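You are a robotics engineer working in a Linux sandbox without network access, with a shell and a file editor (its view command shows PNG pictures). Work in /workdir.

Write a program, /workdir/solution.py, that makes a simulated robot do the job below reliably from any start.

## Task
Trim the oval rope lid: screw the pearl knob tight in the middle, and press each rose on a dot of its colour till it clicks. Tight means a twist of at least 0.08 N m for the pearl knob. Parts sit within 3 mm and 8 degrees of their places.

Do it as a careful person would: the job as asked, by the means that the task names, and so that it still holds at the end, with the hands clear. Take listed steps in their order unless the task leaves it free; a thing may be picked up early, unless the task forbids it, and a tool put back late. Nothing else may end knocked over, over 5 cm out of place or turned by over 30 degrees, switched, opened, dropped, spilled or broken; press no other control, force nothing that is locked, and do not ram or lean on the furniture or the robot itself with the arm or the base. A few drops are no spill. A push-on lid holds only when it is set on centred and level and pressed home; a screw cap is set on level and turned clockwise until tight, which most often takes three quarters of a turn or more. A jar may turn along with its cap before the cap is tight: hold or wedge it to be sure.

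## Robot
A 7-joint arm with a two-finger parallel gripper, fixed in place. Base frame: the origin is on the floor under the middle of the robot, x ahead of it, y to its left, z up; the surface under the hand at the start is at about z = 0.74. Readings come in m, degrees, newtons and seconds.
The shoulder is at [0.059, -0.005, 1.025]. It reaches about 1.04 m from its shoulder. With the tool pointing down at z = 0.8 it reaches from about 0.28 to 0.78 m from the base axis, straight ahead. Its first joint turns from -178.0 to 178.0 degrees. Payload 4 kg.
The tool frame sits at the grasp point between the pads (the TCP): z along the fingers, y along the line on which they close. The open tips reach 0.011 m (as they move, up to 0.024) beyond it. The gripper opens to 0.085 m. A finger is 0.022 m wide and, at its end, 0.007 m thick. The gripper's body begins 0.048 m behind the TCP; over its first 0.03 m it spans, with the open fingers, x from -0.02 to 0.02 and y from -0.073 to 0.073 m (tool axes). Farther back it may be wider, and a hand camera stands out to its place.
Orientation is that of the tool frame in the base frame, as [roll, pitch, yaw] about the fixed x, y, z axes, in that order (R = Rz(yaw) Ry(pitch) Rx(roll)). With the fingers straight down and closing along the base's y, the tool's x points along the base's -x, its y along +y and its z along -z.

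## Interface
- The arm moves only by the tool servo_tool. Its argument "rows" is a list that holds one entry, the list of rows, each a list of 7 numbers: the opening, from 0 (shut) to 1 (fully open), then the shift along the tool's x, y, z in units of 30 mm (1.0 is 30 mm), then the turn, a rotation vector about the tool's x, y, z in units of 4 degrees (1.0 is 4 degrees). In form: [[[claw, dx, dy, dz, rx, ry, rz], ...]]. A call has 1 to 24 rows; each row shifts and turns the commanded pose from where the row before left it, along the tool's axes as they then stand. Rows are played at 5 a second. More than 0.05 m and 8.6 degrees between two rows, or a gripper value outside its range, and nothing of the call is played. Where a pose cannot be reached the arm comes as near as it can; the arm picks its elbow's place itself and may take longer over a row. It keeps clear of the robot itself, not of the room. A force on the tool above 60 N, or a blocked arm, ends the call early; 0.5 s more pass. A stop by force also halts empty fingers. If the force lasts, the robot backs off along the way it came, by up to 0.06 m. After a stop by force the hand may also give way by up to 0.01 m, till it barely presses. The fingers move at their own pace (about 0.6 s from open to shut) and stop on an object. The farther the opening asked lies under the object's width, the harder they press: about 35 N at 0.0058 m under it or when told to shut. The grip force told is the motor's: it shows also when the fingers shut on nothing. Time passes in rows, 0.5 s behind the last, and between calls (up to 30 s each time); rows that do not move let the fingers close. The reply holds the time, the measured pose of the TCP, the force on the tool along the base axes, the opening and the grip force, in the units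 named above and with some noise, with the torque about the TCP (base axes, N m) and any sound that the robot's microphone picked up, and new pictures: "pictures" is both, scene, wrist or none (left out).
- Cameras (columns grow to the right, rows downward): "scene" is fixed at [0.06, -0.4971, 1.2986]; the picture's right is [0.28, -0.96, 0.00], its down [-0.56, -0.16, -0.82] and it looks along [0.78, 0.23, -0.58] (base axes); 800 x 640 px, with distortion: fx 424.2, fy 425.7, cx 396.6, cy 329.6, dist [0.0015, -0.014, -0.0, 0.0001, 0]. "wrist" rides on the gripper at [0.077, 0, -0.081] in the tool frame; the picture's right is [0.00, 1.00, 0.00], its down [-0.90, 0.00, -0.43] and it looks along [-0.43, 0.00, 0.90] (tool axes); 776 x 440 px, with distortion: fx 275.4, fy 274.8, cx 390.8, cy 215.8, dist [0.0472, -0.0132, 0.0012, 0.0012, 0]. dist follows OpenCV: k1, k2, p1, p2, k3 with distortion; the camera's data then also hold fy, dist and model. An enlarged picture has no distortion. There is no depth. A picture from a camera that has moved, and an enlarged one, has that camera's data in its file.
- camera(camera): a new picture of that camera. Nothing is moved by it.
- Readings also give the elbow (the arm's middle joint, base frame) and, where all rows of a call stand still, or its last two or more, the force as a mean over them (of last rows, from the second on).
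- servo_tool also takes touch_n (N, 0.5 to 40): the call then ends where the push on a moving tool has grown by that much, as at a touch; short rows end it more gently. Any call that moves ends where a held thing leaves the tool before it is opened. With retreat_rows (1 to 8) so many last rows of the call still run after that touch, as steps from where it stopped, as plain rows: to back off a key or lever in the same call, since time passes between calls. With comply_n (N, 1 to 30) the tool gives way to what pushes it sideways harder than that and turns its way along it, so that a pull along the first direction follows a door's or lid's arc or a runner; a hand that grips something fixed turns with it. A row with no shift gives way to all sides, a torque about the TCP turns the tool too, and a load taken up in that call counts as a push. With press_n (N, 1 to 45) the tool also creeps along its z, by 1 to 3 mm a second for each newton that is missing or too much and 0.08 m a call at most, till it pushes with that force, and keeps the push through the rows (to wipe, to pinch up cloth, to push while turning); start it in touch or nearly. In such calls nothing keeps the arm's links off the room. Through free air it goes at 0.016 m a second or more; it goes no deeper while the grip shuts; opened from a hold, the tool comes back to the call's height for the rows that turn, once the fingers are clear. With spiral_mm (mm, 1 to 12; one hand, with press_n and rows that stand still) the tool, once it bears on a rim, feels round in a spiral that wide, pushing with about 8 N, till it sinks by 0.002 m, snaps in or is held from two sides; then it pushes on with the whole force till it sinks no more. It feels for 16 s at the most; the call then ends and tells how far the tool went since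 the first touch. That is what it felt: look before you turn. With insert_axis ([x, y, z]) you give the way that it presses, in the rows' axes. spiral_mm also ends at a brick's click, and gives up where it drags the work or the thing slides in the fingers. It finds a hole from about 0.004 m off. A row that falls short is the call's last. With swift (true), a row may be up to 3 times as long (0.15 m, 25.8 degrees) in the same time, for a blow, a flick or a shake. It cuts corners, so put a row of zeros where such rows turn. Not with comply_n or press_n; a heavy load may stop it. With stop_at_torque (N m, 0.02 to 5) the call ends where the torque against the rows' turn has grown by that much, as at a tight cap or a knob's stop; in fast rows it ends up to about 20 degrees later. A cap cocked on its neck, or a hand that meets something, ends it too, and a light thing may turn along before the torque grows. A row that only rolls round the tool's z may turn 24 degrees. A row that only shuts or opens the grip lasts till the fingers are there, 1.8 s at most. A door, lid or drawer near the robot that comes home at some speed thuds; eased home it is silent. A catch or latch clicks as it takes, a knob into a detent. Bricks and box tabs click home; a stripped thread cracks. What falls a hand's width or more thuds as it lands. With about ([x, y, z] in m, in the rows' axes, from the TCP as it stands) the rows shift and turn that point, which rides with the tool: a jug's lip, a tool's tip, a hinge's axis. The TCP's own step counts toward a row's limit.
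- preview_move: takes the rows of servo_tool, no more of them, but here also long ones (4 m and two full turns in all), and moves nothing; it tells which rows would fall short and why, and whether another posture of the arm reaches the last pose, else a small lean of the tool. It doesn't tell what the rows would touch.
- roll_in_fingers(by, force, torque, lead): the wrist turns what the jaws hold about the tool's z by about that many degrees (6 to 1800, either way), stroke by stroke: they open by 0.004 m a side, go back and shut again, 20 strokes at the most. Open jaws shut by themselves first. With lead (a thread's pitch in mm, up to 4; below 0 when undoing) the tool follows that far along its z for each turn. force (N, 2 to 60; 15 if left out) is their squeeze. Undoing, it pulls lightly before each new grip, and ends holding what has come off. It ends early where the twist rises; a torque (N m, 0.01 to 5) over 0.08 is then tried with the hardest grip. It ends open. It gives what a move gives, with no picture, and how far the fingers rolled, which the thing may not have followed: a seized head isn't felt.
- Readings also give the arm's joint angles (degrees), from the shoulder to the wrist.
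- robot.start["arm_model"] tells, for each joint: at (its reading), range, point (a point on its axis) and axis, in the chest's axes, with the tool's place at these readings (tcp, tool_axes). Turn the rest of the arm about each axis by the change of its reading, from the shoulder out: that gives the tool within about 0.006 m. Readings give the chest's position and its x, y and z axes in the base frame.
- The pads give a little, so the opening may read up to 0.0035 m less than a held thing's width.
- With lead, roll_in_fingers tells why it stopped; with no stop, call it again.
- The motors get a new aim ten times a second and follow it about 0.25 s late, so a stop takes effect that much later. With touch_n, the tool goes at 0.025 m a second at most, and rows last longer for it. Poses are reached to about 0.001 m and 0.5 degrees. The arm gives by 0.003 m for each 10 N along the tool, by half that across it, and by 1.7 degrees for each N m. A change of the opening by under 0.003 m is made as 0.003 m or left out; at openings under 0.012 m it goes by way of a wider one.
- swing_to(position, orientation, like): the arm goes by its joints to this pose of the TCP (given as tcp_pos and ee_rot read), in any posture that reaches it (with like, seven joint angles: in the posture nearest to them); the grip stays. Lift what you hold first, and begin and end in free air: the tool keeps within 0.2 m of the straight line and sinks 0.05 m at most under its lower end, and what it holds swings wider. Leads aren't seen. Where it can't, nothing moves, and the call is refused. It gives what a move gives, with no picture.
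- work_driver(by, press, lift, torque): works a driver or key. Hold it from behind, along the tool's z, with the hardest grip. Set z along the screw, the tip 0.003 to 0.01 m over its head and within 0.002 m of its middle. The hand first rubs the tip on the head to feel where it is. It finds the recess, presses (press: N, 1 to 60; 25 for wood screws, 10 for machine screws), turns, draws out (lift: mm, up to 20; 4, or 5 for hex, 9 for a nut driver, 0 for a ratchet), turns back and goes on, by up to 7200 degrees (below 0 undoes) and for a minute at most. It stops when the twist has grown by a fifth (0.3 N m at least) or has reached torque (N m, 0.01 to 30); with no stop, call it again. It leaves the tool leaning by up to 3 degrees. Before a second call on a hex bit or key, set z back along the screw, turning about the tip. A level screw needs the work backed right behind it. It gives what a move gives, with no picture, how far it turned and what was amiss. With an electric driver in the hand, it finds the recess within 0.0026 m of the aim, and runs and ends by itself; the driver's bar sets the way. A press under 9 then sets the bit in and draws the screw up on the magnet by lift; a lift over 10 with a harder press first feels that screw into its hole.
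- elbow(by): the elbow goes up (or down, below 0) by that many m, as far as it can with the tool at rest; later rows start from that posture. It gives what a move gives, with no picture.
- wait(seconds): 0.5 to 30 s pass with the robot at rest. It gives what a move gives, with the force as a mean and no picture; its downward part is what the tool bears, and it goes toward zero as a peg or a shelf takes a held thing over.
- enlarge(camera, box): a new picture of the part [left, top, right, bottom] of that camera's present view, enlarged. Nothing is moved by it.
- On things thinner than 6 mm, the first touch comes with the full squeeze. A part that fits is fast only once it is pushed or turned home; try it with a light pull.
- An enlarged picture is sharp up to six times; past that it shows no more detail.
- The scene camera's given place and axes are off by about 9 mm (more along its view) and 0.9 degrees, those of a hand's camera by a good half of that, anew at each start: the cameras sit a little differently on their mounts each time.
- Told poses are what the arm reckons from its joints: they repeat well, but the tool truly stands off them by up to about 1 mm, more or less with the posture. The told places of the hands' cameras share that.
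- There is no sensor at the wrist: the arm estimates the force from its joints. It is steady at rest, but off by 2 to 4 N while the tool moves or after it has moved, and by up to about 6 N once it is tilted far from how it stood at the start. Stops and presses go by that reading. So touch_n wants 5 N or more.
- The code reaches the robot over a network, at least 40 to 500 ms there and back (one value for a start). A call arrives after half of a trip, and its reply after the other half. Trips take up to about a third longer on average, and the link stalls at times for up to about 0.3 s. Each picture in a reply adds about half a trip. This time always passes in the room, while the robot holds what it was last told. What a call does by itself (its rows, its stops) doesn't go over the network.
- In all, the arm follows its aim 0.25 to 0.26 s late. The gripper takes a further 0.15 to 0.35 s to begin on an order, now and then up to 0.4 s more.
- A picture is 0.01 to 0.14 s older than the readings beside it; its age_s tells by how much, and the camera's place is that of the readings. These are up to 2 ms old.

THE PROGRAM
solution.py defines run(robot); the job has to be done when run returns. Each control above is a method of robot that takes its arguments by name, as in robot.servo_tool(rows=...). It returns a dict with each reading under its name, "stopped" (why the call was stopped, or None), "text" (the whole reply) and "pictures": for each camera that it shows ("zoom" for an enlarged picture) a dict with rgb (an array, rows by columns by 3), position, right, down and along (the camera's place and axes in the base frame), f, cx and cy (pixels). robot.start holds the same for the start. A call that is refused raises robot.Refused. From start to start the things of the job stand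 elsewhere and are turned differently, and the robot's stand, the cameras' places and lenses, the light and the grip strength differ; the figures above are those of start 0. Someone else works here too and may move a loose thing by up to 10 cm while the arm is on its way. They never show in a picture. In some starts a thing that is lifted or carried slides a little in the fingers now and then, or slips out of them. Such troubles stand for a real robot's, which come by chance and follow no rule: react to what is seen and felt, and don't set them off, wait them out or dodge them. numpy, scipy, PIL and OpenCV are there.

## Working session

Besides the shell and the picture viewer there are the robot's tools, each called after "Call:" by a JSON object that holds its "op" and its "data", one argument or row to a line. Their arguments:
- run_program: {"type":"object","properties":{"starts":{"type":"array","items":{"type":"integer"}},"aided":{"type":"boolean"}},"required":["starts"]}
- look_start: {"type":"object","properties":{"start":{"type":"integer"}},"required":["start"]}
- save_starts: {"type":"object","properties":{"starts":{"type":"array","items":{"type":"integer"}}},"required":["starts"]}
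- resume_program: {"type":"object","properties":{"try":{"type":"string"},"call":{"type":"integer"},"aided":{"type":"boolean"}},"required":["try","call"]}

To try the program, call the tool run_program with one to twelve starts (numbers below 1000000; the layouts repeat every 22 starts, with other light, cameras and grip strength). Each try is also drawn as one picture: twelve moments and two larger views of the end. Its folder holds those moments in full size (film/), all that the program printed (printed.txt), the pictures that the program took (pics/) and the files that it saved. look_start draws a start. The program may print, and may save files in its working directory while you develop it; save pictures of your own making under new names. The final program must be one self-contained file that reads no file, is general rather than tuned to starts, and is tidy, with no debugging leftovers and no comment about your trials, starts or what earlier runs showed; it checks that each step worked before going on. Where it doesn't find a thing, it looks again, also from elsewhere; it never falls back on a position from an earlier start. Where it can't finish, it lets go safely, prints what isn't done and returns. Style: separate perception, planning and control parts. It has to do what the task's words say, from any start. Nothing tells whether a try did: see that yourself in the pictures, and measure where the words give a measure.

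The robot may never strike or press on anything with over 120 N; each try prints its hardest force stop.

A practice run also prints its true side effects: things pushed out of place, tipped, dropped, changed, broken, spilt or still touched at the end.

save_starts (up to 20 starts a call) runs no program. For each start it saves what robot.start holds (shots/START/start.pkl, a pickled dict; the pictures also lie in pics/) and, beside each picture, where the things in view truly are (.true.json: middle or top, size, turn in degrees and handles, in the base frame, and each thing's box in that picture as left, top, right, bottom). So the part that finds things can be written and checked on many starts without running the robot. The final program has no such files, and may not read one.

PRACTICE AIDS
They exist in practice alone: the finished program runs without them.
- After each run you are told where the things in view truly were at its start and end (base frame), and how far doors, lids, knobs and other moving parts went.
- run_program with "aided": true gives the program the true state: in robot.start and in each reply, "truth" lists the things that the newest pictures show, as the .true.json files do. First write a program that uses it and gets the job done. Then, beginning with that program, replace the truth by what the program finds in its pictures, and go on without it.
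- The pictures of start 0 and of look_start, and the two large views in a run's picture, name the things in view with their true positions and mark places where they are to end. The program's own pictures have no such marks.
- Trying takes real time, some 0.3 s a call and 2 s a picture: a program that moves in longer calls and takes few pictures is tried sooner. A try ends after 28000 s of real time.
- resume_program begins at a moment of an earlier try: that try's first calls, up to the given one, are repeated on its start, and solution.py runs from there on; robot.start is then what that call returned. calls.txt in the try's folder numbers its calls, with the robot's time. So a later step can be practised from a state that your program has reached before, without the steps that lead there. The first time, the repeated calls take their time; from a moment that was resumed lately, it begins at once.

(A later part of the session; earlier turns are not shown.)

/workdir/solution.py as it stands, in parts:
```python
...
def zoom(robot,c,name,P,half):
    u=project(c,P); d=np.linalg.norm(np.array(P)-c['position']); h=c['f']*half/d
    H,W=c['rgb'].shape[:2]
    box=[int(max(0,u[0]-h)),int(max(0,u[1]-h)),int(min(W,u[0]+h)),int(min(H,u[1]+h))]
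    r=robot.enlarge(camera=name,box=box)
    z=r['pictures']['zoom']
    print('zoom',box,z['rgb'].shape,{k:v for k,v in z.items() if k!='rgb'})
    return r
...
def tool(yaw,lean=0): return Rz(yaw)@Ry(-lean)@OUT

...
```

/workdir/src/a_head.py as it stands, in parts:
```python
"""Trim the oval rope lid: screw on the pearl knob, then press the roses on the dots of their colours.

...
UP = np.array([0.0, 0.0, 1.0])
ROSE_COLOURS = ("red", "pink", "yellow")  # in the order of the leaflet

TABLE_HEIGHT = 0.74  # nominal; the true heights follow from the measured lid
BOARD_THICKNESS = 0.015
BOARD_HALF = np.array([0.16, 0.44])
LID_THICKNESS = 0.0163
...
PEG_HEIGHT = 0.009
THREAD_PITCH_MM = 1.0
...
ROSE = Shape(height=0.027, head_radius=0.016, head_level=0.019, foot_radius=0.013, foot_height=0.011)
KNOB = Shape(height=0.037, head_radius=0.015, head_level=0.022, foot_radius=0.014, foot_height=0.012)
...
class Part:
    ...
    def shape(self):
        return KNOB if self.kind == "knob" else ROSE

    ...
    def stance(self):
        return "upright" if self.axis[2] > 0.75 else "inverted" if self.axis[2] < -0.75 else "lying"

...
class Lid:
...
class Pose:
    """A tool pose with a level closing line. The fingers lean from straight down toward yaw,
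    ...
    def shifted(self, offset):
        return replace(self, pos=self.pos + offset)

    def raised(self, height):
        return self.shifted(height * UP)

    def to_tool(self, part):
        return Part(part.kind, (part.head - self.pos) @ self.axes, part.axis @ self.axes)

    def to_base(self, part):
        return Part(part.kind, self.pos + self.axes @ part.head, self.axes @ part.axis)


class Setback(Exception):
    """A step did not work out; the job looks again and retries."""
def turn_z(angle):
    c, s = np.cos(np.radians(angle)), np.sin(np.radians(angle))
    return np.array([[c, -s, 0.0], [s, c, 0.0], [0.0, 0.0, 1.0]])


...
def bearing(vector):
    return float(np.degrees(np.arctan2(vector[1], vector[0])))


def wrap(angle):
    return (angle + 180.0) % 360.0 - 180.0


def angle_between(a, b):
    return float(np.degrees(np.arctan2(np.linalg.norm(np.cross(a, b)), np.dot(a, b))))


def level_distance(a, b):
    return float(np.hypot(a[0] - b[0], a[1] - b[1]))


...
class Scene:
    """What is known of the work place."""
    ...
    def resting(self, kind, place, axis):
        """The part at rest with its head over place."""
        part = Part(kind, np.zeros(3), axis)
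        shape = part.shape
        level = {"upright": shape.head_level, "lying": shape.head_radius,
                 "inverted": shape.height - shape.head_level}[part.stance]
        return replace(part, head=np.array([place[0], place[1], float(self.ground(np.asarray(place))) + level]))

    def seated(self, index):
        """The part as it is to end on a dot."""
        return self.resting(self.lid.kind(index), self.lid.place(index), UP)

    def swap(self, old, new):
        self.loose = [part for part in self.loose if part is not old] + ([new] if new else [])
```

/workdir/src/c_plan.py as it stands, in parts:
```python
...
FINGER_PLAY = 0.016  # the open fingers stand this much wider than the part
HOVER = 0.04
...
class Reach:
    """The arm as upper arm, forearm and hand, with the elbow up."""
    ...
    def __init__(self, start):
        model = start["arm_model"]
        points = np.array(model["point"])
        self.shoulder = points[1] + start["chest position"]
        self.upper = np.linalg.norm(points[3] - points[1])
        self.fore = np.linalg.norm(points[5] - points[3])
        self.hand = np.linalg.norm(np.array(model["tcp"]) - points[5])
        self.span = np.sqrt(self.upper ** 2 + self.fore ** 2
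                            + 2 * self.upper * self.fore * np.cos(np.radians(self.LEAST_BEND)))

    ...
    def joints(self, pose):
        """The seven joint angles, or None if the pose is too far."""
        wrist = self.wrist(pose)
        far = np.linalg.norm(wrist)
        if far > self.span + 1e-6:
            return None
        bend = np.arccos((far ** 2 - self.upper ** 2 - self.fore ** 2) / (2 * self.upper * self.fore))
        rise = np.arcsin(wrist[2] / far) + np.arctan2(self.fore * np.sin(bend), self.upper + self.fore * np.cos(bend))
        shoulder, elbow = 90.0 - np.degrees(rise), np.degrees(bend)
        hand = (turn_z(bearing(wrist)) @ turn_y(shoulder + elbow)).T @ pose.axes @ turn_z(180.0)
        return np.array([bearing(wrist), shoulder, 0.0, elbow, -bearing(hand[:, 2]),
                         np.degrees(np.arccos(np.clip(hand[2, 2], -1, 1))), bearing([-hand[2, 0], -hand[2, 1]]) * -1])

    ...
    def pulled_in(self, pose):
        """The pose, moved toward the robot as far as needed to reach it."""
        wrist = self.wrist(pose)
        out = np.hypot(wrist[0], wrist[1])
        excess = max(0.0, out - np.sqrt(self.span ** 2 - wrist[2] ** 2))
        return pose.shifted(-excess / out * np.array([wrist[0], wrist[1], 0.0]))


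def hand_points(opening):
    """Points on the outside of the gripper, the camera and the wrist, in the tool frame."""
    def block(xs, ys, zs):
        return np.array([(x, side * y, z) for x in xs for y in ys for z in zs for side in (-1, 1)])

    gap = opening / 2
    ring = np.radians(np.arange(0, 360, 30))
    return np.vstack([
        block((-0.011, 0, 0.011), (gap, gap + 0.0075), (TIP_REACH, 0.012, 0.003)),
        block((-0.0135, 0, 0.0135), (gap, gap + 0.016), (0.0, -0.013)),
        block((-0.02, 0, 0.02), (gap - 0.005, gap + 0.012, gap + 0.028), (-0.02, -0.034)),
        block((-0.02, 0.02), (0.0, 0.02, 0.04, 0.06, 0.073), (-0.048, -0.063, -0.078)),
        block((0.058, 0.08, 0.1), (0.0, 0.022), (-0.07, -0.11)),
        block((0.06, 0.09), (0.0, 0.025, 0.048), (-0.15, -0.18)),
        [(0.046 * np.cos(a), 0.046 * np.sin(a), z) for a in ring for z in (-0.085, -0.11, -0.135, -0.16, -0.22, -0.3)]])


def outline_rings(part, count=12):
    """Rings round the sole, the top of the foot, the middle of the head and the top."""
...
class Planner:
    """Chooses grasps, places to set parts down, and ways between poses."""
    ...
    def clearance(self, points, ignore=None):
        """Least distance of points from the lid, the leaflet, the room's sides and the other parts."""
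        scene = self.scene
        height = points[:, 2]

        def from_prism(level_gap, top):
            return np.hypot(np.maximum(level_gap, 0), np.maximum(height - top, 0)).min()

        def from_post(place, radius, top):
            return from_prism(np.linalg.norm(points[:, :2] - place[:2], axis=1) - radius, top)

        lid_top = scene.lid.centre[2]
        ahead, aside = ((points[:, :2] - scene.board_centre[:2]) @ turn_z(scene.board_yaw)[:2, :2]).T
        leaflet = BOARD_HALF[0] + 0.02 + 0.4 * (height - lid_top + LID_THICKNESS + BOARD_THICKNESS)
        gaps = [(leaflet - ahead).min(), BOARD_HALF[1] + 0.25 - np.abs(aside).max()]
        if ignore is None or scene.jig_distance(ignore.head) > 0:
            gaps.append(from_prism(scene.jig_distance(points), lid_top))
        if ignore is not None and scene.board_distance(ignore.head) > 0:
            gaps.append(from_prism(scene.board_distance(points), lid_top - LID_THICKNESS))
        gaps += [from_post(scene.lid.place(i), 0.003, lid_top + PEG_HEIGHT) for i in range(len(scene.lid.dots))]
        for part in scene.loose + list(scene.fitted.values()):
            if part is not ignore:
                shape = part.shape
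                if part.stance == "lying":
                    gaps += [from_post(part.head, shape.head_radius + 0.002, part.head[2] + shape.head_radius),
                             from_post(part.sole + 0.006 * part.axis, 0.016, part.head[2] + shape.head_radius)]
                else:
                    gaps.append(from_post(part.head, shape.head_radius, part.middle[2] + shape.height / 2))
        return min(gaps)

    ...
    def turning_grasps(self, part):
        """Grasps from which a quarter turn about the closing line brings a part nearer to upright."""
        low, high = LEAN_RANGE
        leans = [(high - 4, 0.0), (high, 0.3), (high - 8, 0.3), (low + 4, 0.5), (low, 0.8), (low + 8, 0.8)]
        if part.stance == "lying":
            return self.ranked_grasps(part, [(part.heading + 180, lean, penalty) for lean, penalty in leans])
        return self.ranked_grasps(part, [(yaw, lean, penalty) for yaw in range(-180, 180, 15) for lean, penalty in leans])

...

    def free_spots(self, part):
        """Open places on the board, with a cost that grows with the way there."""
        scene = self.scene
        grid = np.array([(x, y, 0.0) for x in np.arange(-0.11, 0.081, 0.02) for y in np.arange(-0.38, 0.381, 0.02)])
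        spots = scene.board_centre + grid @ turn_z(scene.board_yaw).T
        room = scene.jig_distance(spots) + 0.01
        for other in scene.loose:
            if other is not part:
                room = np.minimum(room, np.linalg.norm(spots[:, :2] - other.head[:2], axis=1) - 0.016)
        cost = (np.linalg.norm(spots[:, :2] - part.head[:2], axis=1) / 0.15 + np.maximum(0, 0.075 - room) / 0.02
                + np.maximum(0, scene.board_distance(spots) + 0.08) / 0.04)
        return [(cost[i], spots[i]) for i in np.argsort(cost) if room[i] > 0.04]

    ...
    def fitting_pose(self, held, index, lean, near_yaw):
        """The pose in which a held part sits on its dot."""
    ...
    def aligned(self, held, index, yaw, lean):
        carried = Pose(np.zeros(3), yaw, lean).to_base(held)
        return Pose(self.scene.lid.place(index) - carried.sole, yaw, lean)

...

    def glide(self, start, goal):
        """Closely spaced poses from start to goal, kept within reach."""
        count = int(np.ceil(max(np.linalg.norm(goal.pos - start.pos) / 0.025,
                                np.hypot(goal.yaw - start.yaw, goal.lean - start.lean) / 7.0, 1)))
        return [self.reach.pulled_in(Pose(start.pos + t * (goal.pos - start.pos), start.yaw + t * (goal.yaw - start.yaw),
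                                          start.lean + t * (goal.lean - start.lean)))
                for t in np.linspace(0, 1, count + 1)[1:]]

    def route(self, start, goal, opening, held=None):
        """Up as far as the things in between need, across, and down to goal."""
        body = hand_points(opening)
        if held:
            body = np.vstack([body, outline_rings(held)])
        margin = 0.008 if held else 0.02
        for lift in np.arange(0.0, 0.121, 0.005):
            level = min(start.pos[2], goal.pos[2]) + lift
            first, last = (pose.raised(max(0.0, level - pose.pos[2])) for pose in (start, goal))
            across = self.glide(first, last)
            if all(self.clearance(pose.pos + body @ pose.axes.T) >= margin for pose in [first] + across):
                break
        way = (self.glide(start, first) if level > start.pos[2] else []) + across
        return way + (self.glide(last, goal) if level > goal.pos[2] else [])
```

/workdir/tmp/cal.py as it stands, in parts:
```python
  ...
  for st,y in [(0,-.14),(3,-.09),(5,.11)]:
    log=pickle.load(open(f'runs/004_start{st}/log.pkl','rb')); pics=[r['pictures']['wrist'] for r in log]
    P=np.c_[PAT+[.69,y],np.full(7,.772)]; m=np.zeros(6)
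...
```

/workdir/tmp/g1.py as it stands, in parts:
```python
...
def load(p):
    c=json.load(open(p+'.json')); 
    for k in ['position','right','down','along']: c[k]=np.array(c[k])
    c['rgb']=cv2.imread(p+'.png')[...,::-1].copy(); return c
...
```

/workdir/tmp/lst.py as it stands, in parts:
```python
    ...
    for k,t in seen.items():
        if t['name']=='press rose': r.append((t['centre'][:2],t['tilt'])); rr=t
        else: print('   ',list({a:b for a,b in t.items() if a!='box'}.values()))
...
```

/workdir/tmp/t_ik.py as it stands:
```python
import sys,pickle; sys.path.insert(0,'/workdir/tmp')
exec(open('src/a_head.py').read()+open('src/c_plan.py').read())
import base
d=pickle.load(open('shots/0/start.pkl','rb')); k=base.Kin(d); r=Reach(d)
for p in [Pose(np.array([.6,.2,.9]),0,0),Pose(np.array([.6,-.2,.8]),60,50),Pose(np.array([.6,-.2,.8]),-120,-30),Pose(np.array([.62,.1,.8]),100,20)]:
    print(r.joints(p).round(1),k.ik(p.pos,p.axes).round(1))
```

```bash
cd /workdir; sed -i 's/bearing(\[-hand\[2, 0\], -hand\[2, 1\]\]) \* -1\])/bearing(-hand[2])])/' src/c_plan.py; python3 tmp/t_ik.py | head -2
cat > src/b1_lid.py <<'E'
# ======================================================================================
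# Perception
# ======================================================================================

DOT_PATTERN = np.array([[0, 0], [82.2, 0], [-82.2, 0], [40.1, 45.1], [-40.1, -45.1], [40.1, -45.1], [-40.1, 45.1]]) / 1000
DOT_RADIUS = 0.014


@dataclass(frozen=True, eq=False)
class Shot:
    """A picture of the hand camera, with the hand's state when it was taken."""
    picture: dict
    tool: Pose
    opening: float


class View:
    """A shot with the camera's mounting error (shift and turn in its own axes) taken out."""

    def __init__(self, shot, mount):
        picture = shot.picture
        told = Rotation.from_matrix(np.column_stack([picture["right"], picture["down"], picture["along"]]))
        self.shot = shot
        self.rgb = picture["rgb"]
        self.pos = picture["position"] + told.apply(mount[:3])
        self.axes = (told * Rotation.from_rotvec(mount[3:])).as_matrix()
        self.focal = np.array([picture["f"], picture.get("fy", picture["f"])])
        self.centre = np.array([picture["cx"], picture["cy"]])
        self.distortion = np.array(picture.get("dist", np.zeros(5)), float)
        self.size = np.array(self.rgb.shape[1::-1])

    def project(self, points):
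        local = (points - self.pos) @ self.axes
        x, y = np.moveaxis(local[..., :2] / np.maximum(local[..., 2:], 1e-3), -1, 0)
        k1, k2, p1, p2, k3 = self.distortion
        r2 = np.minimum(x * x + y * y, 3.2)
        radial = 1 + r2 * (k1 + r2 * (k2 + r2 * k3))
        return np.stack([x * radial + 2 * p1 * x * y + p2 * (r2 + 2 * x * x),
                         y * radial + 2 * p2 * x * y + p1 * (r2 + 2 * y * y)], -1) * self.focal + self.centre

    def pixels_per_metre(self, point):
        return self.focal[0] / max((point - self.pos) @ self.axes[:, 2], 0.01)

    def box_around(self, points):
        pixels = self.project(points)
        return np.clip(np.array([pixels.min(0), pixels.max(0) + 1]), 0, self.size).astype(int)

    def sample(self, image, points):
        pixels = np.clip(self.project(points), -10, 10000).astype(np.float32)
        return cv2.remap(image, pixels[..., 0], pixels[..., 1], cv2.INTER_LINEAR)

    def paint(self, mask, points, value):
        hull = cv2.convexHull(np.clip(self.project(points) * 16, -1e6, 1e6).astype(np.int32))
        cv2.fillConvexPoly(mask, hull, value, shift=4)

    def unhidden(self, parts=()):
        """One where neither the fingers nor the given parts are in the way."""
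        mask = np.ones(self.rgb.shape[:2], np.float32)
        gap = self.shot.opening / 2
        tip = 0.024 - 0.0135 * (self.shot.opening / 0.085) ** 3
        blocks = [(0.012, (gap - 0.001, gap + 0.009), (tip + 0.001, tip - 0.039)),
                  (0.015, (gap + 0.003, gap + 0.018), (tip - 0.012, tip - 0.045)),
                  (0.021, (gap - 0.006, gap + 0.036), (tip - 0.036, tip - 0.065)),
                  (0.021, (0.0, 0.075), (-0.045, -0.06))]
        for half, ys, zs in blocks:
            for side in (-1, 1):
                corners = np.array([(x, side * y, z) for x in (-half, half) for y in ys for z in zs])
                self.paint(mask, self.shot.tool.pos + corners @ self.shot.tool.axes.T, 0.0)
        for part in parts:
            self.paint(mask, part.middle + 1.12 * (outline_rings(part, 24) - part.middle), 0.0)
        return mask


def chroma(rgb):
    """Colour without brightness: the shares of red, green and blue."""
    lifted = rgb.astype(np.float32) + 8.0
    return lifted / lifted.sum(axis=-1, keepdims=True)


def is_purple(rgb):
    red, green, blue = np.moveaxis(chroma(rgb), -1, 0)
    return (blue > green + 0.02) & (red > green + 0.01) & (blue > red - 0.06)


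class PlanView:
    """The work place seen from above, at one height."""
    CELL = 0.002
    CORNER = np.array([0.3, -0.9])

    def __init__(self, height):
        rows, columns = np.indices((350, 900))
        self.points = np.dstack([self.CORNER + np.dstack([rows, columns]) * self.CELL, np.full(rows.shape, height)])

    def of(self, view, mask):
        return view.sample(mask.astype(np.float32) * view.unhidden(), self.points) > 0.5

    def board(self, views):
        """The cells that show the board's purple, and those within its outline."""
        purple = np.any([self.of(view, is_purple(view.rgb)) for view in views], axis=0)
        labels, count = ndimage.label(ndimage.binary_opening(purple, iterations=3))
        inside = np.zeros(purple.shape, np.uint8)
        if count:
            areas = np.bincount(labels.ravel())[1:]
            cells = np.argwhere(np.isin(labels, 1 + np.flatnonzero(areas > 0.15 * areas.max())))
            cv2.fillConvexPoly(inside, cv2.convexHull(cells[:, ::-1].astype(np.int32)), 1)
        return purple, inside > 0


def fit_dot(view, colours, clear, guess):
    """Middle and colour of the round dot near guess, or None."""
    angles = np.linspace(0, 2 * np.pi, 72, endpoint=False)
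    spokes = np.stack([np.cos(angles), np.sin(angles), 0 * angles], axis=1)
    centre, radius = guess.copy(), DOT_RADIUS
    for span in (0.008, 0.004, 0.003):
        radii = radius + np.linspace(-span, span, 41)
        points = centre + spokes[:, None] * radii[None, :, None]
        usable = view.sample(clear, points).min(axis=1) > 0.99
        if usable.sum() < 30:
            return None
        profiles = view.sample(colours, points[usable])
        inner = view.sample(colours, centre + spokes[usable, None] * radius * np.linspace(0.45, 0.7, 4)[None, :, None])
        colour, rope = np.median(inner, axis=(0, 1)), np.median(profiles[:, -4:], axis=(0, 1))
        contrast = colour - rope
        if np.linalg.norm(contrast) < 0.008:
            return None
        share = np.clip((profiles - rope) @ contrast / (contrast @ contrast), 0, 1.5)
        fall = -ndimage.gaussian_filter1d(share, 2.0, axis=1, order=1, mode="nearest")
        edge = spokes[usable, :2] * radii[fall.argmax(axis=1), None]
        fit = least_squares(lambda v: np.append(np.linalg.norm(edge - v[:2], axis=1) - v[2], v[2] - DOT_RADIUS),
                            [0, 0, radius], loss="cauchy", f_scale=3e-4, x_scale=1e-3)
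        centre[:2] += fit.x[:2]
        radius = fit.x[2]
    if np.mean(np.abs(fit.fun) < 6e-4) < 0.6 or abs(radius - DOT_RADIUS) > 0.0025:
        return None
    return centre, contrast


def fit_dots(view, lid, indices, hiding=()):
    colours, clear = chroma(view.rgb), view.unhidden(hiding)
    found = {index: fit_dot(view, colours, clear, lid.place(index)) for index in indices}
    return {index: dot for index, dot in found.items() if dot}


def name_dots(contrasts):
    """Kinds of the parts for the dots, from each dot's colour against the rope."""
    kinds = ["knob"]
    for red, green, blue in contrasts[1:]:
        kinds.append("yellow" if green - blue > 0.5 * (red - blue) else "red" if red > 0.18 else "pink")
    return kinds


def find_lid(view):
    """Rough place of the lid: the large thing on the board that bears the pattern of dots."""
    plan = PlanView(TABLE_HEIGHT + BOARD_THICKNESS + LID_THICKNESS)
    purple, inside = plan.board([view])
    other = inside & ~purple & plan.of(view, np.ones(view.rgb.shape[:2]))
    filled = ndimage.binary_fill_holes(other)
    core = ndimage.distance_transform_edt(filled) * plan.CELL > 0.05
    labels, count = ndimage.label(core)
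    for label in range(1, count + 1):
        cells = plan.points[labels == label]
        if len(cells) < 200:
            continue
        long_side = np.linalg.eigh(np.cov(cells[:, :2].T))[1][:, 1]
        yaw = bearing(long_side * np.sign(long_side[0]))
        lid = Lid(cells.mean(axis=0), yaw, tuple((None, offset) for offset in DOT_PATTERN))
        for _ in range(2):
            dots = fit_dots(view, lid, range(len(DOT_PATTERN)))
            if len(dots) >= 2:
                lid = align_lid(lid, {index: dot[0] for index, dot in dots.items()})
        if len(dots) >= 5:
            return lid
    return None


def align_lid(lid, places):
    """The lid shifted and turned onto the measured places of its dots."""
    def moved(v):
        return replace(lid, centre=lid.centre + [v[0], v[1], 0.0], yaw=lid.yaw + v[2] * 1000)

    def misses(v):
        return np.append([(moved(v).place(index) - place)[:2] for index, place in places.items()], 0.5 * v[2])

    return moved(least_squares(misses, np.zeros(3), loss="soft_l1", f_scale=0.002, x_scale=1e-3).x)


def calibrate(shots, lid):
    """The camera's mounting error and the lid's true place, from the dots in several shots."""
    mount = np.zeros(6)
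    for _ in range(3):
        seen = []
        for shot in shots:
            view = View(shot, mount)
            dots = fit_dots(view, lid, range(len(lid.dots)))
            if dots:
                seen.append((shot, dots, view.project(np.array([dot[0] for dot in dots.values()]))))
        if len(seen) < 4:
            raise Setback("the dots of the lid were not seen well enough")

        def misses(v):
            guess = replace(lid, centre=v[6:9], yaw=v[9] * 1000)
            terms = [0.3 * v[:6] / [0.004, 0.004, 0.012, 0.008, 0.008, 0.008]]
            for shot, dots, pixels in seen:
                view, places = View(shot, v[:6]), np.array([guess.place(index) for index in dots])
                terms.append(1000 * (view.project(places) - pixels).ravel() / view.pixels_per_metre(guess.centre))
            return np.concatenate(terms)

        fit = least_squares(misses, np.r_[mount, lid.centre, lid.yaw / 1000], loss="soft_l1", f_scale=0.5, x_scale=1e-3)
        mount, lid = fit.x[:6], replace(lid, centre=fit.x[6:9], yaw=fit.x[9] * 1000)
    contrasts = [[dots[index][1] for _, dots, _ in seen if index in dots] for index in range(len(lid.dots))]
    if np.median(np.abs(fit.fun)) > 0.8 or not all(contrasts):
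        raise Setback("the views of the lid do not agree")
    kinds = name_dots([np.median(values, axis=0) for values in contrasts])
    return mount, replace(lid, dots=tuple(zip(kinds, DOT_PATTERN)))


def find_board(views, lid):
    """Middle and yaw of the board."""
    plan = PlanView(lid.centre[2] - LID_THICKNESS)
    cells = plan.points[plan.board(views)[1]]
    along = (cells[:, :2] @ turn_z(lid.yaw)[:2, :2]).astype(np.float32)
    (x, y), sides, angle = cv2.minAreaRect(along)
    if np.abs(np.sort(sides) - 2 * BOARD_HALF).max() > 0.05:
        raise Setback("the board was not seen whole")
    return turn_z(lid.yaw) @ [x, y, 0.0], lid.yaw + (angle + 45) % 90 - 45


E
cat > src/d_control.py <<'E'
# ======================================================================================
# Control
# ======================================================================================

FULL_OPENING = 0.085
SHUT_ON_PART = 0.018  # far enough under any part's width for the full squeeze
ROW_SHIFT, ROW_TURN, ROWS_PER_CALL = 0.03, 4.0, 24


class Arm:
    """Moves the tool through poses and keeps track of what was commanded, held and heard."""

    def __init__(self, robot):
        self.robot = robot
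        self.reach = Reach(robot.start)
        self.reply = robot.start
        self.opening = FULL_OPENING
        self.holding = False
        self.heard = []
        self.resync()

    # ---- readings

    @property
    def pos(self):
        return np.array(self.reply["tcp_pos"], float)

    @property
    def axes(self):
        return Rotation.from_euler("xyz", self.reply["ee_rot"], degrees=True).as_matrix()

    @property
    def pose(self):
        """The measured pose; the last joint tells which way round the yaw is to be counted."""
        axes = self.axes
        rough = self.reach.azimuth(self.pos) - self.reply["joint angles"][6]
        yaw = rough + wrap(bearing(axes[:, 1]) + 90 - rough)
        return Pose(self.pos, yaw, float(np.degrees(np.arctan2(axes[2, 0], -axes[2, 2]))))

    def resync(self):
        self.aim = (self.pos, self.axes)

    def call(self, tool, **arguments):
        try:
            self.reply = getattr(self.robot, tool)(**arguments)
        except self.robot.Refused as refusal:
            raise Setback(f"{tool} was refused: {refusal}") from None
        self.heard += [line for line in self.reply["text"].splitlines() if line.startswith("heard")]
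        return self.reply

    def photo(self, box=None):
        if box is None:
            picture = self.robot.camera(camera="wrist")["pictures"]["wrist"]
        else:
            picture = self.robot.enlarge(camera="wrist", box=[int(v) for v in np.ravel(box)])["pictures"]["zoom"]
        return Shot(picture, self.pose, self.reply["opening"])

    # ---- motion

    def still_rows(self, count):
        return [[self.opening / FULL_OPENING] + [0.0] * 6] * count

    def rows_to(self, pose, step):
        pos, axes = self.aim
        turn = Rotation.from_matrix(axes.T @ pose.axes).as_rotvec(degrees=True)
        count = int(np.ceil(max(np.linalg.norm(pose.pos - pos) / step, np.linalg.norm(turn) / 8.0, 1)))
        rows = []
        for _ in range(count):
            shift = (pose.pos - pos) @ axes / count
            rows.append([self.opening / FULL_OPENING, *map(float, shift / ROW_SHIFT), *map(float, turn / count / ROW_TURN)])
            axes = axes @ Rotation.from_rotvec(turn / count, degrees=True).as_matrix()
        self.aim = (pose.pos, pose.axes)
        return rows

    def play(self, rows, **options):
        """Plays rows; tells whether they all ran."""
        for first in range(0, len(rows), ROWS_PER_CALL):
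            reply = self.call("servo_tool", rows=[rows[first:first + ROWS_PER_CALL]], **options)
            cut_short = reply["stopped"] or "out of reach" in reply["text"]
            if cut_short:
                self.resync()
            self.check_hold()
            if cut_short:
                return False
        return True

    def follow(self, poses, step=0.04):
        """Through free air to the last of poses."""
        for _ in range(3):
            if not self.play([row for pose in poses for row in self.rows_to(pose, step)] + self.still_rows(1)):
                raise Setback(f"the arm stopped on its way: {self.reply['stopped'] or 'out of reach'}")
            poses = poses[-1:]
            skew = Rotation.from_matrix(self.axes.T @ poses[0].axes).magnitude()
            if np.linalg.norm(self.pos - poses[0].pos) < 0.0025 and np.degrees(skew) < 1.0:
                return
            self.resync()

    def feel_to(self, pose, force, step=0.004):
        """Slowly toward pose; tells whether something was touched on the way."""
        return not self.play(self.rows_to(pose, step), touch_n=force)

    def unfold_to(self, pose):
        """From any posture into the one that the planner reckons with."""
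        orientation = Rotation.from_matrix(pose.axes).as_euler("xyz", degrees=True)
        self.call("swing_to", position=pose.pos.tolist(), orientation=orientation.tolist(),
                  like=self.reach.joints(pose).tolist())
        self.resync()

    def press(self, force, rows, **options):
        """Pushes straight down; the aim is left where the push took it."""
        self.play(self.still_rows(rows), press_n=force, insert_axis=(-UP @ self.axes).tolist(), **options)
        self.resync()

    # ---- fingers

    def set_opening(self, opening):
        self.holding = False
        if abs(opening - self.opening) > 0.001 or abs(opening - self.reply["opening"]) > 0.003:
            self.opening = opening
            self.play(self.still_rows(1))

    def grip(self):
        self.set_opening(SHUT_ON_PART)
        self.holding = True
        self.check_hold()

    def check_hold(self):
        if self.holding and self.reply["opening"] < SHUT_ON_PART + 0.004:
            self.holding = False
            raise Setback("nothing is between the fingers")


E
cat > src/e_job.py <<'E'
# ======================================================================================
# The job
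# ======================================================================================

SURVEY_POSE = Pose(np.array([0.585, 0.0, 1.0]), 0.0, 25.0)
LOOK_HEIGHT = 0.04  # of a part's sole over its dot, for the last look
TIGHT_TORQUE = 0.2  # N m, well over what the knob needs
ATTEMPTS = 14


class Job:
    def __init__(self, robot):
        self.arm = Arm(robot)
        self.mount = np.zeros(6)
        self.scene = None
        self.planner = None
        self.held = None

    # ---- looking

    def view(self, around=None):
        """What the hand camera sees; enlarged to the given points, if any."""
        view = View(self.arm.photo(), self.mount)
        return view if around is None else View(self.arm.photo(view.box_around(around)), self.mount)

    def shot_from(self, pose):
        self.arm.follow(glide(self.arm.reach, self.arm.pose, pose))
        return self.arm.photo()

    def learn_scene(self):
        """Finds the lid, calibrates the camera on it and finds the board and the parts."""
        self.arm.unfold_to(SURVEY_POSE)
        for aside in (0.0, -0.2, 0.2, -0.4, 0.4):
            first = self.shot_from(SURVEY_POSE.shifted([0.0, aside, 0.0]))
            lid = find_lid(View(first, self.mount))
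            if lid:
                break
        else:
            raise Setback("the lid was not found")
        wide = [self.shot_from(pose) for pose in self.survey_poses(lid)]
        azimuth = self.arm.reach.azimuth(lid.centre)
        close = [self.shot_from(Pose(lid.centre + offset, azimuth + yaw, lean)) for offset, yaw, lean in
                 [([-0.01, 0, 0.11], 85, 0), ([0, 0, 0.085], 0, 12), ([-0.01, 0, 0.11], -85, 0)]]
        self.mount, lid = calibrate([first] + wide + close, lid)
        views = [View(shot, self.mount) for shot in [first] + wide]
        self.scene = Scene(lid, *find_board(views, lid))
        self.planner = Planner(self.arm.reach, self.scene)
        self.scene.loose = find_parts(views, self.scene)

    @staticmethod
    def survey_poses(lid):
        return [SURVEY_POSE.shifted([0.0, lid.centre[1] + aside, 0.0]) for aside in (0.18, -0.26)]

    def search(self):
        views = [View(self.shot_from(pose), self.mount) for pose in self.survey_poses(self.scene.lid)]
        self.scene.loose = find_parts(views, self.scene)

    # ---- handling

    def travel(self, goal):
        self.arm.follow(self.planner.route(self.arm.pose, goal, self.arm.reply["opening"], self.held))

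    def choose(self, index):
        kind, place = self.scene.lid.kind(index), self.scene.lid.place(index)
        parts = [part for part in self.scene.loose if part.kind == kind]
        if not parts:
            raise Setback(f"no loose {self.scene.seated(index).name} was found")
        return min(parts, key=lambda part: level_distance(part.head, place))

    def line_up(self, part):
        """Hovers over a part until a close look bears out the plan."""
        for _ in range(4):
            handling = self.planner.handling(part)
            self.arm.set_opening(handling.grasp.opening)
            self.travel(handling.grasp.pose.raised(HOVER))
            seen = inspect_part(self.view(part.middle + 0.04 * CUBE), self.scene, part)
            if seen is None:
                raise Setback(f"the {part.name} is not where it was")
            self.scene.swap(part, seen)
            steady = level_distance(seen.head, part.head) < 0.008 and angle_between(seen.axis, part.axis) < 8
            part = seen
            if steady:
                return part, self.planner.handling(part)
        raise Setback(f"the {part.name} does not stay in place")

    def pick(self, part, grasp):
        self.arm.set_opening(grasp.opening)
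        if level_distance(self.arm.pos, grasp.pose.pos) > 0.012 or abs(self.arm.pose.yaw - grasp.pose.yaw) > 12:
            self.travel(grasp.pose.raised(HOVER))
        self.arm.follow([grasp.pose.raised(0.028)])
        if self.arm.feel_to(grasp.pose, force=9.0):
            raise Setback(f"the fingers met something over the {part.name}")
        self.arm.grip()
        self.held = self.arm.pose.to_tool(part)
        self.held = replace(self.held, head=self.held.head - [0.0, self.arm.pose.to_tool(part).head[1] - grasp.pose.to_tool(part).head[1], 0.0])
        self.scene.swap(part, None)
        self.arm.follow([grasp.pose.raised(0.012)], step=0.012)

    def put_down(self, pose):
        self.travel(pose.raised(0.012))
        self.arm.feel_to(pose.raised(-0.002), force=6.0, step=0.003)
        part = self.arm.pose.to_base(self.held)
        self.let_go()
        axis = UP if part.stance == "upright" else -UP if part.stance == "inverted" else turn_z(part.heading)[:, 0]
        self.scene.swap(None, self.scene.resting(part.kind, part.head, axis))

    def let_go(self):
        self.held = None
        self.arm.set_opening(self.arm.reply["opening"] + FINGER_PLAY)
        self.arm.follow([self.arm.reach.pulled_in(self.arm.pose.raised(HOVER))], step=0.02)

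    # ---- fitting

    def bring_onto_peg(self, index):
        """Sets the held part on its peg; returns the pose in which it would be fully home."""
        lean = round(self.arm.pose.lean)
        pose = self.planner.fitting_pose(self.held, index, lean, self.arm.pose.yaw)
        self.travel(pose.raised(LOOK_HEIGHT))
        place = self.scene.lid.place(index)
        carried = self.arm.pose.to_base(self.held)
        view = self.view(np.vstack([place + 0.025 * CUBE * [1, 1, 0], carried.middle + 0.02 * CUBE]))
        self.held = inspect_held(view, self.held)
        dots = fit_dots(view, self.scene.lid, [index], [self.arm.pose.to_base(self.held)])
        print("   dot", index, dots and ((dots[index][0] - place) * 1000).round(1))
        if dots:
            self.scene.lid = replace(self.scene.lid, centre=self.scene.lid.centre + dots[index][0] - place)
        pose = self.planner.aligned(self.held, index, pose.yaw, pose.lean)
        self.arm.follow([pose.raised(PEG_HEIGHT + 0.006)], step=0.012)
        self.arm.feel_to(pose.raised(-0.002), force=6.0, step=0.002)
        print("   gap", ((self.arm.pos - pose.pos) * 1000).round(1))
        return pose

    def press_rose(self, index):
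        self.arm.heard.clear()
        home = self.bring_onto_peg(index)
        if self.arm.pos[2] - home.pos[2] > 0.004:
            self.arm.press(10, 4, spiral_mm=5)
        for force in (15, 25, 35, 45):
            if not self.arm.heard:
                self.arm.press(force, 6)
        print("   pressed", force, self.arm.heard, ((self.arm.pos - home.pos) * 1000).round(1))
        self.arm.press(1, 6)
        self.let_go()

    def screw_knob(self, index):
        home = self.bring_onto_peg(index)
        self.arm.press(6, 4, spiral_mm=4)
        print("   spiral", ((self.arm.pos - home.pos) * 1000).round(1))
        self.held = None
        self.arm.holding = False
        for _ in range(5):
            reply = self.arm.call("roll_in_fingers", by=900, force=25, torque=TIGHT_TORQUE, lead=THREAD_PITCH_MM)
            self.arm.resync()
            if "stopped" in reply["text"]:
                break
        self.arm.opening = reply["opening"]
        self.arm.follow([self.arm.pose.raised(HOVER)], step=0.02)

    def fit(self, index):
        for _ in range(ATTEMPTS):
            try:
                part, handling = self.line_up(self.choose(index))
                self.pick(part, handling.grasp)
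                if handling.set_down:
                    self.put_down(handling.set_down)
                    continue
                (self.screw_knob if part.kind == "knob" else self.press_rose)(index)
                self.scene.fitted[index] = self.scene.seated(index)
                return
            except Setback as setback:
                print("SETBACK", setback)
                self.held = None
                self.arm.resync()
                self.let_go()
                self.arm.follow([self.arm.reach.pulled_in(self.arm.pose.raised(0.05))])
                self.search()

    def work(self):
        self.learn_scene()
        lid = self.scene.lid
        for kind in ("knob",) + ROSE_COLOURS:
            for index in range(len(lid.dots)):
                if lid.kind(index) == kind:
                    self.fit(index)
        self.shot_from(Pose(lid.centre + [-0.05, 0, 0.16], 0, 20))


def run(robot):
    Job(robot).work()
E
python3 - <<'E'
s=open('/workdir/src/c_plan.py').read()
a=s.index("    def glide(self"); b=s.index("    def route(")
s=s[:a]+s[b:]
s=s.replace("self.glide(","glide(self.reach, ")
s=s.replace("def hand_points(",'''def glide(reach, start, goal):
    """Closely spaced poses from start to goal, kept within reach."""
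    count = int(np.ceil(max(np.linalg.norm(goal.pos - start.pos) / 0.025,
                            np.hypot(goal.yaw - start.yaw, goal.lean - start.lean) / 7.0, 1)))
    return [reach.pulled_in(Pose(start.pos + t * (goal.pos - start.pos), start.yaw + t * (goal.yaw - start.yaw),
                                 start.lean + t * (goal.lean - start.lean)))
            for t in np.linspace(0, 1, count + 1)[1:]]


def hand_points(''',1)
open('/workdir/src/c_plan.py','w').write(s)
s=open('/workdir/src/a_head.py').read()
s=s.replace('ROSE_COLOURS =','CUBE = np.array([(x, y, z) for x in (-1, 1) for y in (-1, 1) for z in (-1, 1)], float)\nROSE_COLOURS =',1)
open('/workdir/src/a_head.py','w').write(s)
E
cat > src/x_aided.py <<'E'
def true_parts(pic):
    out=[]
    for t in pic.get('truth') or []:
        if t['name'] not in ('press rose','pearl knob'): continue
        sh=KNOB if t['name']=='pearl knob' else ROSE
        tilt=np.radians(t['tilt']); ax=turn_z(t['yaw'])@np.array([0,-np.sin(tilt),np.cos(tilt)])
        c=np.array(t['centre'])+[0,-0.001,0]
        out.append(Part('knob' if sh is KNOB else 'rose',c+(sh.head_level-sh.height/2)*ax,ax))
    return out
def find_parts(views, scene):
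    found=[]
    for v in views:
        for p in true_parts(v.shot.picture):
            if any(level_distance(p.head,q.head)<0.01 for q in found+list(scene.fitted.values())): continue
            if v.sample(v.unhidden(),p.head[None,None])[0,0]<0.99: continue
            if p.kind!='knob':
                r,g,b=np.median(v.sample(chroma(v.rgb),(p.head+0.005*p.axis+0.005*CUBE)[None]),axis=(0,1))
                p=replace(p,kind='yellow' if g-b>0.1 else 'red' if r>0.62 else 'pink')
            found.append(scene.resting(p.kind,p.head,p.axis))
    print('   found',[(p.kind,p.stance,p.head[:2].round(3).tolist()) for p in found])
    return found
def inspect_part(view, scene, part):
    for p in true_parts(view.shot.picture):
        if (p.kind=='knob')==(part.kind=='knob') and level_distance(p.head,part.head)<0.02: return scene.resting(part.kind,p.head,p.axis)
def inspect_held(view, held):
    c=view.shot.tool.to_base(held)
    for p in true_parts(view.shot.picture):
        if np.linalg.norm(p.head-c.head)<0.02:
            print('   held off',((p.head-c.head)*1000).round(1),'tilt',round(angle_between(p.axis,UP)))
            if np.linalg.norm(p.head-c.head)>0.0025: return replace(held,head=view.shot.tool.to_tool(p).head)
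    return held
E
cat > src/y_log.py <<'E'


import pickle as _pk, sys as _sys, builtins as _bi, traceback as _tb
_LOG=[]; _OUT=[]
def print(*a,**k): _OUT.append(' '.join(str(x) for x in a))
class _Rec:
    def __init__(s,robot): s._r=robot; s.start=robot.start; s.Refused=robot.Refused
    def __getattr__(s,name):
        f=getattr(s._r,name)
        def g(**kw):
            r=f(**kw)
            fr=_sys._getframe(1); chain=[]; job=None
            while fr:
                if fr.f_code.co_name not in ('g','call','play','run','work','_run','<module>','<listcomp>'): chain.append(fr.f_code.co_name)
                if isinstance(fr.f_locals.get('self'),Job): job=fr.f_locals['self']
                if fr.f_code.co_name=='run': break
                fr=fr.f_back
            tag='/'.join(chain[::-1])
            skip=('t:','tcp_pos','ee_rot','wrist_f','wrist_t','opening','gripper_f','joint','elbow','chest')
            ex=[l[:150] for l in r['text'].split('\n') if not l.startswith(skip)]
            e={'tag':tag,'name':name,'reply':{k:v for k,v in r.items() if k not in('pictures','text')}}
            for c,p in r.get('pictures',{}).items():
                if 'truth' in r: p['truth']=r['truth']
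                e['pic']={**p,'rgb':cv2.imencode('.png',p['rgb'])[1]}
                if job is not None:
                    po=job.arm.pose; e['tool']=(po.pos,po.yaw,po.lean); e['opening']=job.arm.reply['opening']; e['mount']=job.mount
                    e['held']=job.held and (job.held.kind,job.held.head,job.held.axis)
                    if job.scene:
                        sc=job.scene; e['scene']=dict(lid=(sc.lid.centre,sc.lid.yaw,sc.lid.dots),board=(sc.board_centre,sc.board_yaw),loose=[(p.kind,p.head,p.axis) for p in sc.loose],fitted=list(sc.fitted))
            _LOG.append(e)
            if 'tcp_pos' in r and name not in ('camera','enlarge'):
                o={k:v for k,v in kw.items() if k in('touch_n','press_n','spiral_mm','by','stop_at_torque')}
                _OUT.append(f"#{len(_LOG)} t={r['t']} {tag} {o or ''} p={r['tcp_pos']} F={r['wrist_force']} T={r['wrist_torque'][2]} o={r['opening']} g={r['gripper_force']} q={[round(x) for x in r['joint angles']]} {ex or ''}")
            else: _OUT.append(f"#{len(_LOG)} {tag} {name}")
            return r
        return g
_run=run
def run(robot):
    try: _run(_Rec(robot))
    except Exception: _OUT.append(_tb.format_exc()); _bi.print('CRASH',_OUT[-1][-500:])
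    _pk.dump(_LOG,open('log.pkl','wb')); open('trace.txt','w').write('\n'.join(_OUT)+'\n')
    _bi.print('setbacks',sum('SETBACK' in l or 'Setback' in l for l in _OUT))
E
cat > build.sh <<'E'
#!/bin/bash
cd /workdir/src
case $1 in
 aided) cat a_head.py b1_lid.py x_aided.py c_plan.py d_control.py e_job.py y_log.py > ../solution.py;;
 log) cat a_head.py b1_lid.py b2_parts.py c_plan.py d_control.py e_job.py $2 y_log.py > ../solution.py;;
 final) cat a_head.py b1_lid.py b2_parts.py c_plan.py d_control.py e_job.py > ../solution.py;;
esac
python3 -m py_compile ../solution.py
E
chmod +x build.sh; ./build.sh aided
cat > tmp/t1.py <<'E'
import sys,pickle,json,time; sys.path.insert(0,'/workdir')
from solution import *
from builtins import print
def rpose(r):
    axes=Rotation.from_euler('xyz',r['ee_rot'],degrees=True).as_matrix()
    return Pose(np.array(r['tcp_pos']),bearing(axes[:,1])+90,np.degrees(np.arctan2(axes[2,0],-axes[2,2])))
for st in (0,3,5):
    log=pickle.load(open(f'runs/004_start{st}/log.pkl','rb'))
    shots=[Shot(r['pictures']['wrist'],rpose(r),r['opening']) for r in log]
    t=time.time(); lid=find_lid(View(shots[0],np.zeros(6))); print(lid.centre,lid.yaw,time.time()-t)
    m,lid=calibrate(shots,lid); print(m.round(4),lid.centre,lid.yaw,[d[0] for d in lid.dots],time.time()-t)
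    print(find_board([View(s,m) for s in shots[:3]],lid))
# planner on all saved layouts
for st in range(12):
    d=pickle.load(open(f'shots/{st}/start.pkl','rb')); things={}
    for c in ('scene','wrist'):
        for t in json.load(open(f'shots/{st}/pics/000_{c}.true.json'))['things']: things[tuple(t['centre'])]=t
    ly=[-.14,.01,-.09,-.09,.11,.11,.11,-.04,-.09,-.04,-.14,-.14][st]
    sc=Scene(Lid(np.array([.69,ly,.771]),0,tuple(zip(['knob','red','red','pink','pink','yellow','yellow'],DOT_PATTERN))),np.array([.69,ly-.06,0]),0)
    sc.loose=[sc.resting(p.kind if p.kind=='knob' else 'red',p.head,p.axis) for p in true_parts({'truth':list(things.values())})]
    pl=Planner(Reach(d),sc); out=[]; t=time.time()
    for p in list(sc.loose):
        s=[]
        for i in range(4):
            try: h=pl.handling(p)
            except Setback as e: s.append('FAIL'); break
            g=h.grasp.pose; s.append(f'{g.yaw:.0f}/{g.lean:.0f}')
            if not h.set_down: break
            q=h.set_down.to_base(g.to_tool(p)); s[-1]+=f'>{h.set_down.yaw:.0f}/{h.set_down.lean:.0f}@{q.head[0]:.2f},{q.head[1]:.2f}'; sc.swap(p,q); p=q
        out.append(' '.join(s))
    print(st,round(time.time()-t,1),' | '.join(out))
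E
python3 tmp/t1.py
```

```text
[ 20.8  43.3   0.   69.4  -0.   67.3 -20.8] [ 20.2  43.    0.   70.1  -0.   66.9 -20.2]
[-43.4  60.9   0.   76.2 -52.7  69.5 135. ] [-44.   61.2   0.   75.4 -52.2  70.1 134.9]
[ 0.69793645 -0.14800245  0.7713    ] -0.32971152000746845 0.21267175674438477
[ 0.0036  0.0016  0.0199 -0.0064 -0.004  -0.0023] [ 0.68922769 -0.14088352  0.77134384] -0.07288275168544851 ['knob', 'red', 'red', 'pink', 'pink', 'yellow', 'yellow'] 1.596585988998413
(array([ 0.68800011, -0.20200006,  0.        ]), np.float64(3.9233558624118814e-07))
[ 0.68813994 -0.09040813  0.7713    ] -0.15113847007018585 0.1943676471710205
[-0.0019  0.0006 -0.0056  0.0012  0.0035 -0.0017] [ 0.68947608 -0.0910638   0.77122915] -0.04830371508051781 ['knob', 'red', 'red', 'pink', 'pink', 'yellow', 'yellow'] 1.5928571224212646
(array([ 0.68899997, -0.15100004,  0.        ]), np.float64(-3.8662602008798785e-07))
[0.69556543 0.10629703 0.7713    ] -0.17476798491898685 0.17976951599121094
[-0.0034  0.0014  0.0042 -0.0078  0.0001 -0.0053] [0.69018809 0.10858987 0.77078596] 0.025894078966809488 ['knob', 'red', 'red', 'pink', 'pink', 'yellow', 'yellow'] 1.576195478439331
(array([0.69000001, 0.04799985, 0.        ]), np.float64(-8.607225510104399e-08))
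0 1.5 -0/12 | -70/12 | 10/12 | 50/12 | -80/12 | -30/12 | 106/-30>40/60@0.62,-0.40 45/60>38/-30@0.58,-0.40 38/60>53/-28@0.60,-0.42 -40/0
1 1.6 90/12 | -10/12 | 30/12 | 30/12 | -80/12 | -30/12 | -25/0>57/0@0.68,-0.21 57/60>72/-28@0.68,-0.21 -20/0
2 0.6 0/12 | -90/12 | 10/12 | -70/12 | 80/12 | -40/20>-52/20@0.60,-0.41 -40/12 | 45/56>63/-32@0.66,-0.31 -30/0
3 1.0 90/12 | -20/12 | -30/12 | 20/12 | -30/12 | -30/30>11/30@0.62,-0.37 -30/12 | 13/56>46/-32@0.58,-0.29 -30/0
4 0.8 90/12 | -70/12 | 20/12 | 40/12 | 20/12 | -20/12 | 18/10>53/10@0.76,-0.09 53/60>83/-28@0.72,-0.09 -10/0
5 1.8 -0/12 | 0/12 | 30/12 | 40/12 | 90/12 | -40/12 | -167/-30>-89/60@0.72,-0.17 -90/60>-90/-30@0.68,-0.17 -90/-30>-91/60@0.70,-0.19 60/60>58/-30@0.66,-0.19
6 2.2 -0/12 | -10/12 | 30/12 | 40/12 | 30/12 | -20/12 | 100/-30>78/60@0.66,-0.13 -75/-30>-107/60@0.62,-0.17 72/-30>73/60@0.62,-0.17 30/-30>73/60@0.60,-0.17
7 2.3 10/12 | -80/12 | 30/12 | 60/12 | 10/12 | -40/12 | -170/-30>-114/60@0.62,-0.26 45/-30>66/60@0.58,-0.24 -114/-30>-113/60@0.62,-0.24 -90/-30>-114/60@0.58,-0.24
8 3.1 -90/12 | -20/12 | 20/12 | 20/12 | 10/12 | -50/40>-80/40@0.62,-0.39 -30/12 | -30/0>-130/0@0.60,-0.25 50/-30>65/60@0.62,-0.27 45/-30>65/60@0.58,-0.25 -116/-30>-103/60@0.60,-0.29
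9 2.8 10/12 | -10/12 | 60/12 | 30/12 | -20/12 | -30/20>-32/20@0.64,-0.36 -30/12 | 77/-30>55/60@0.70,-0.24 60/60>47/-30@0.58,-0.28 47/-30>48/60@0.60,-0.28 -90/-30>-133/60@0.58,-0.28
10 1.4 -0/12 | -40/12 | -60/12 | 10/12 | -0/12 | -30/12 | -39/30>78/30@0.64,-0.30 -102/60>-116/-28@0.66,-0.30 -30/0
11 0.7 -90/12 | -20/12 | 20/12 | 10/12 | -0/12 | -40/30>-72/30@0.64,-0.30 -30/12 | 12/60>70/-28@0.62,-0.40 -40/0
```

```bash
cd /workdir; python3 - <<'E'
s=open('/workdir/src/c_plan.py').read()
s=s.replace("[(part.heading + 180, lean, penalty) for lean, penalty in leans])","[(part.heading + (180 if lean > 0 else 0), lean, penalty)\n                                             for lean, penalty in leans])")
a=s.index('        if part.stance == "lying":\n            return pose.lean - angle'); b=s.index("    def free_spots")
s=s[:a]+'''        turn = angle_between(part.axis, UP) if part.stance == "lying" else 90.0
        return pose.lean - np.copysign(turn, pose.lean)

'''+s[b:]
open('/workdir/src/c_plan.py','w').write(s)
E
./build.sh aided; python3 tmp/t1.py | tail -12 | awk -F'|' '{print $NF}'
```

```text
 -74/30>-142/30@0.58,-0.40 38/60>53/-28@0.60,-0.42 -40/0
 -25/0>57/0@0.68,-0.21 57/60>72/-28@0.68,-0.21 -20/0
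 -135/-30>-102/58@0.66,-0.31 -30/0
 -167/-30>-89/58@0.58,-0.29 -30/0
 -162/-30>-80/58@0.74,-0.07 -10/0
 13/10>90/10@0.68,-0.17 90/-30>75/58@0.68,-0.17 -10/0
 -80/-30>-87/58@0.66,-0.13 -10/0
 10/0>81/0@0.62,-0.26 81/-30>66/58@0.64,-0.26 -20/0
 -30/0>-130/0@0.60,-0.25 -130/-30>-116/58@0.60,-0.27 -30/0
 -103/-30>-99/58@0.68,-0.28 -20/0
 -39/30>78/30@0.64,-0.30 78/-30>63/58@0.64,-0.30 -30/0
 12/60>70/-28@0.62,-0.40 -40/0
```

Call:
{"op": "run_program", "data": {
  "starts": [0,1],
  "aided": true
}}

```text
start 0: the program ran to its end; ended at 60 s after 28 calls; force stops 0; side effects: none; picture: runs/011_start0/film.png
truly, at the start (base frame, m): press rose middle [0.738, -0.008, 0.768], turned 37.0 degrees; press rose middle [0.72, -0.265, 0.768], turned -55.0 degrees; press rose middle [0.669, 0.108, 0.768], turned -177.0 degrees; press rose middle [0.583, 0.092, 0.768], turned -119.0 degrees; press rose middle [0.628, -0.018, 0.768], turned 167.0 degrees; press rose middle [0.596, -0.314, 0.768], turned 153.0 degrees; pearl knob middle [0.778, -0.359, 0.769], turned 16.0 degrees
truly, at the end (base frame, m): press rose middle [0.738, -0.008, 0.768], turned 37.0 degrees; press rose middle [0.669, 0.108, 0.768], turned -177.0 degrees; press rose middle [0.583, 0.092, 0.768], turned -119.0 degrees; press rose middle [0.628, -0.018, 0.768], turned 167.0 degrees; press rose middle [0.596, -0.314, 0.768], turned 153.0 degrees; pearl knob middle [0.583, -0.398, 0.769], turned -53.0 degrees; purple work board middle [0.69, -0.2, 0.753], turned -90.0 degrees; oval rope lid middle [0.69, -0.14, 0.767], turned 0.0 degrees
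CRASH ~~^^^^^^^
  File "solution.py", line 1082, in fit
    self.let_go()
    ~~~~~~~~~~~^^
  File "solution.py", line 1018, in let_go
    self.arm.follow([self.arm.reach.pulled_in(self.arm.pose.raised(HOVER))], step=0.02)
    ~~~~~~~~~~~~~~~^^^^^^^^^^^^^^^^^^^^^^^^^^^^^^^^^^^^^^^^^^^^^^^^^^^^^^^^^^^^^^^^^^^^
  File "solution.py", line 867, in follow
    raise Setback(f"the arm stopped on its way: {self.reply['stopped'] or 'out of reach'}")
<run_path>.Setback: the arm stopped on its way: out of reach

setbacks 2

start 1: the program ran to its end; ended at 72 s after 34 calls; force stops 0; side effects: none; picture: runs/011_start1/film.png
truly, at the start (base frame, m): press rose middle [0.634, 0.124, 0.768], turned -31.0 degrees; press rose middle [0.8, -0.172, 0.768], turned 45.0 degrees; press rose middle [0.616, 0.301, 0.768], turned 153.0 degrees; press rose middle [0.682, 0.334, 0.768], turned 32.0 degrees; press rose middle [0.773, -0.101, 0.768], turned -101.0 degrees; press rose middle [0.664, -0.366, 0.768], turned -25.0 degrees; pearl knob middle [0.683, -0.211, 0.769], turned -115.0 degrees; purple work board middle [0.69, -0.05, 0.753], turned -90.0 degrees
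truly, at the end (base frame, m): press rose middle [0.634, 0.124, 0.768], turned -31.0 degrees; press rose middle [0.8, -0.172, 0.768], turned 45.0 degrees; press rose middle [0.616, 0.301, 0.768], turned 153.0 degrees; press rose middle [0.682, 0.334, 0.768], turned 32.0 degrees; press rose middle [0.773, -0.101, 0.768], turned -101.0 degrees; press rose middle [0.664, -0.366, 0.768], turned -25.0 degrees; pearl knob middle [0.661, -0.212, 0.769], turned 176.0 degrees; purple work board middle [0.69, -0.05, 0.753], turned -90.0 degrees; oval rope lid middle [0.69, 0.01, 0.767], turned 0.0 degrees; leaflet middle [0.973, -0.088, 0.873], turned -92.0 degrees
CRASH ews = [View(self.shot_from(pose), self.mount) for pose in self.survey_poses(self.scene.lid)]
                  ~~~~~~~~~~~~~~^^^^^^
  File "solution.py", line 935, in shot_from
    self.arm.follow(glide(self.arm.reach, self.arm.pose, pose))
    ~~~~~~~~~~~~~~~^^^^^^^^^^^^^^^^^^^^^^^^^^^^^^^^^^^^^^^^^^^^
  File "solution.py", line 867, in follow
    raise Setback(f"the arm stopped on its way: {self.reply['stopped'] or 'out of reach'}")
<run_path>.Setback: the arm stopped on its way: out of reach

setbacks 2
```

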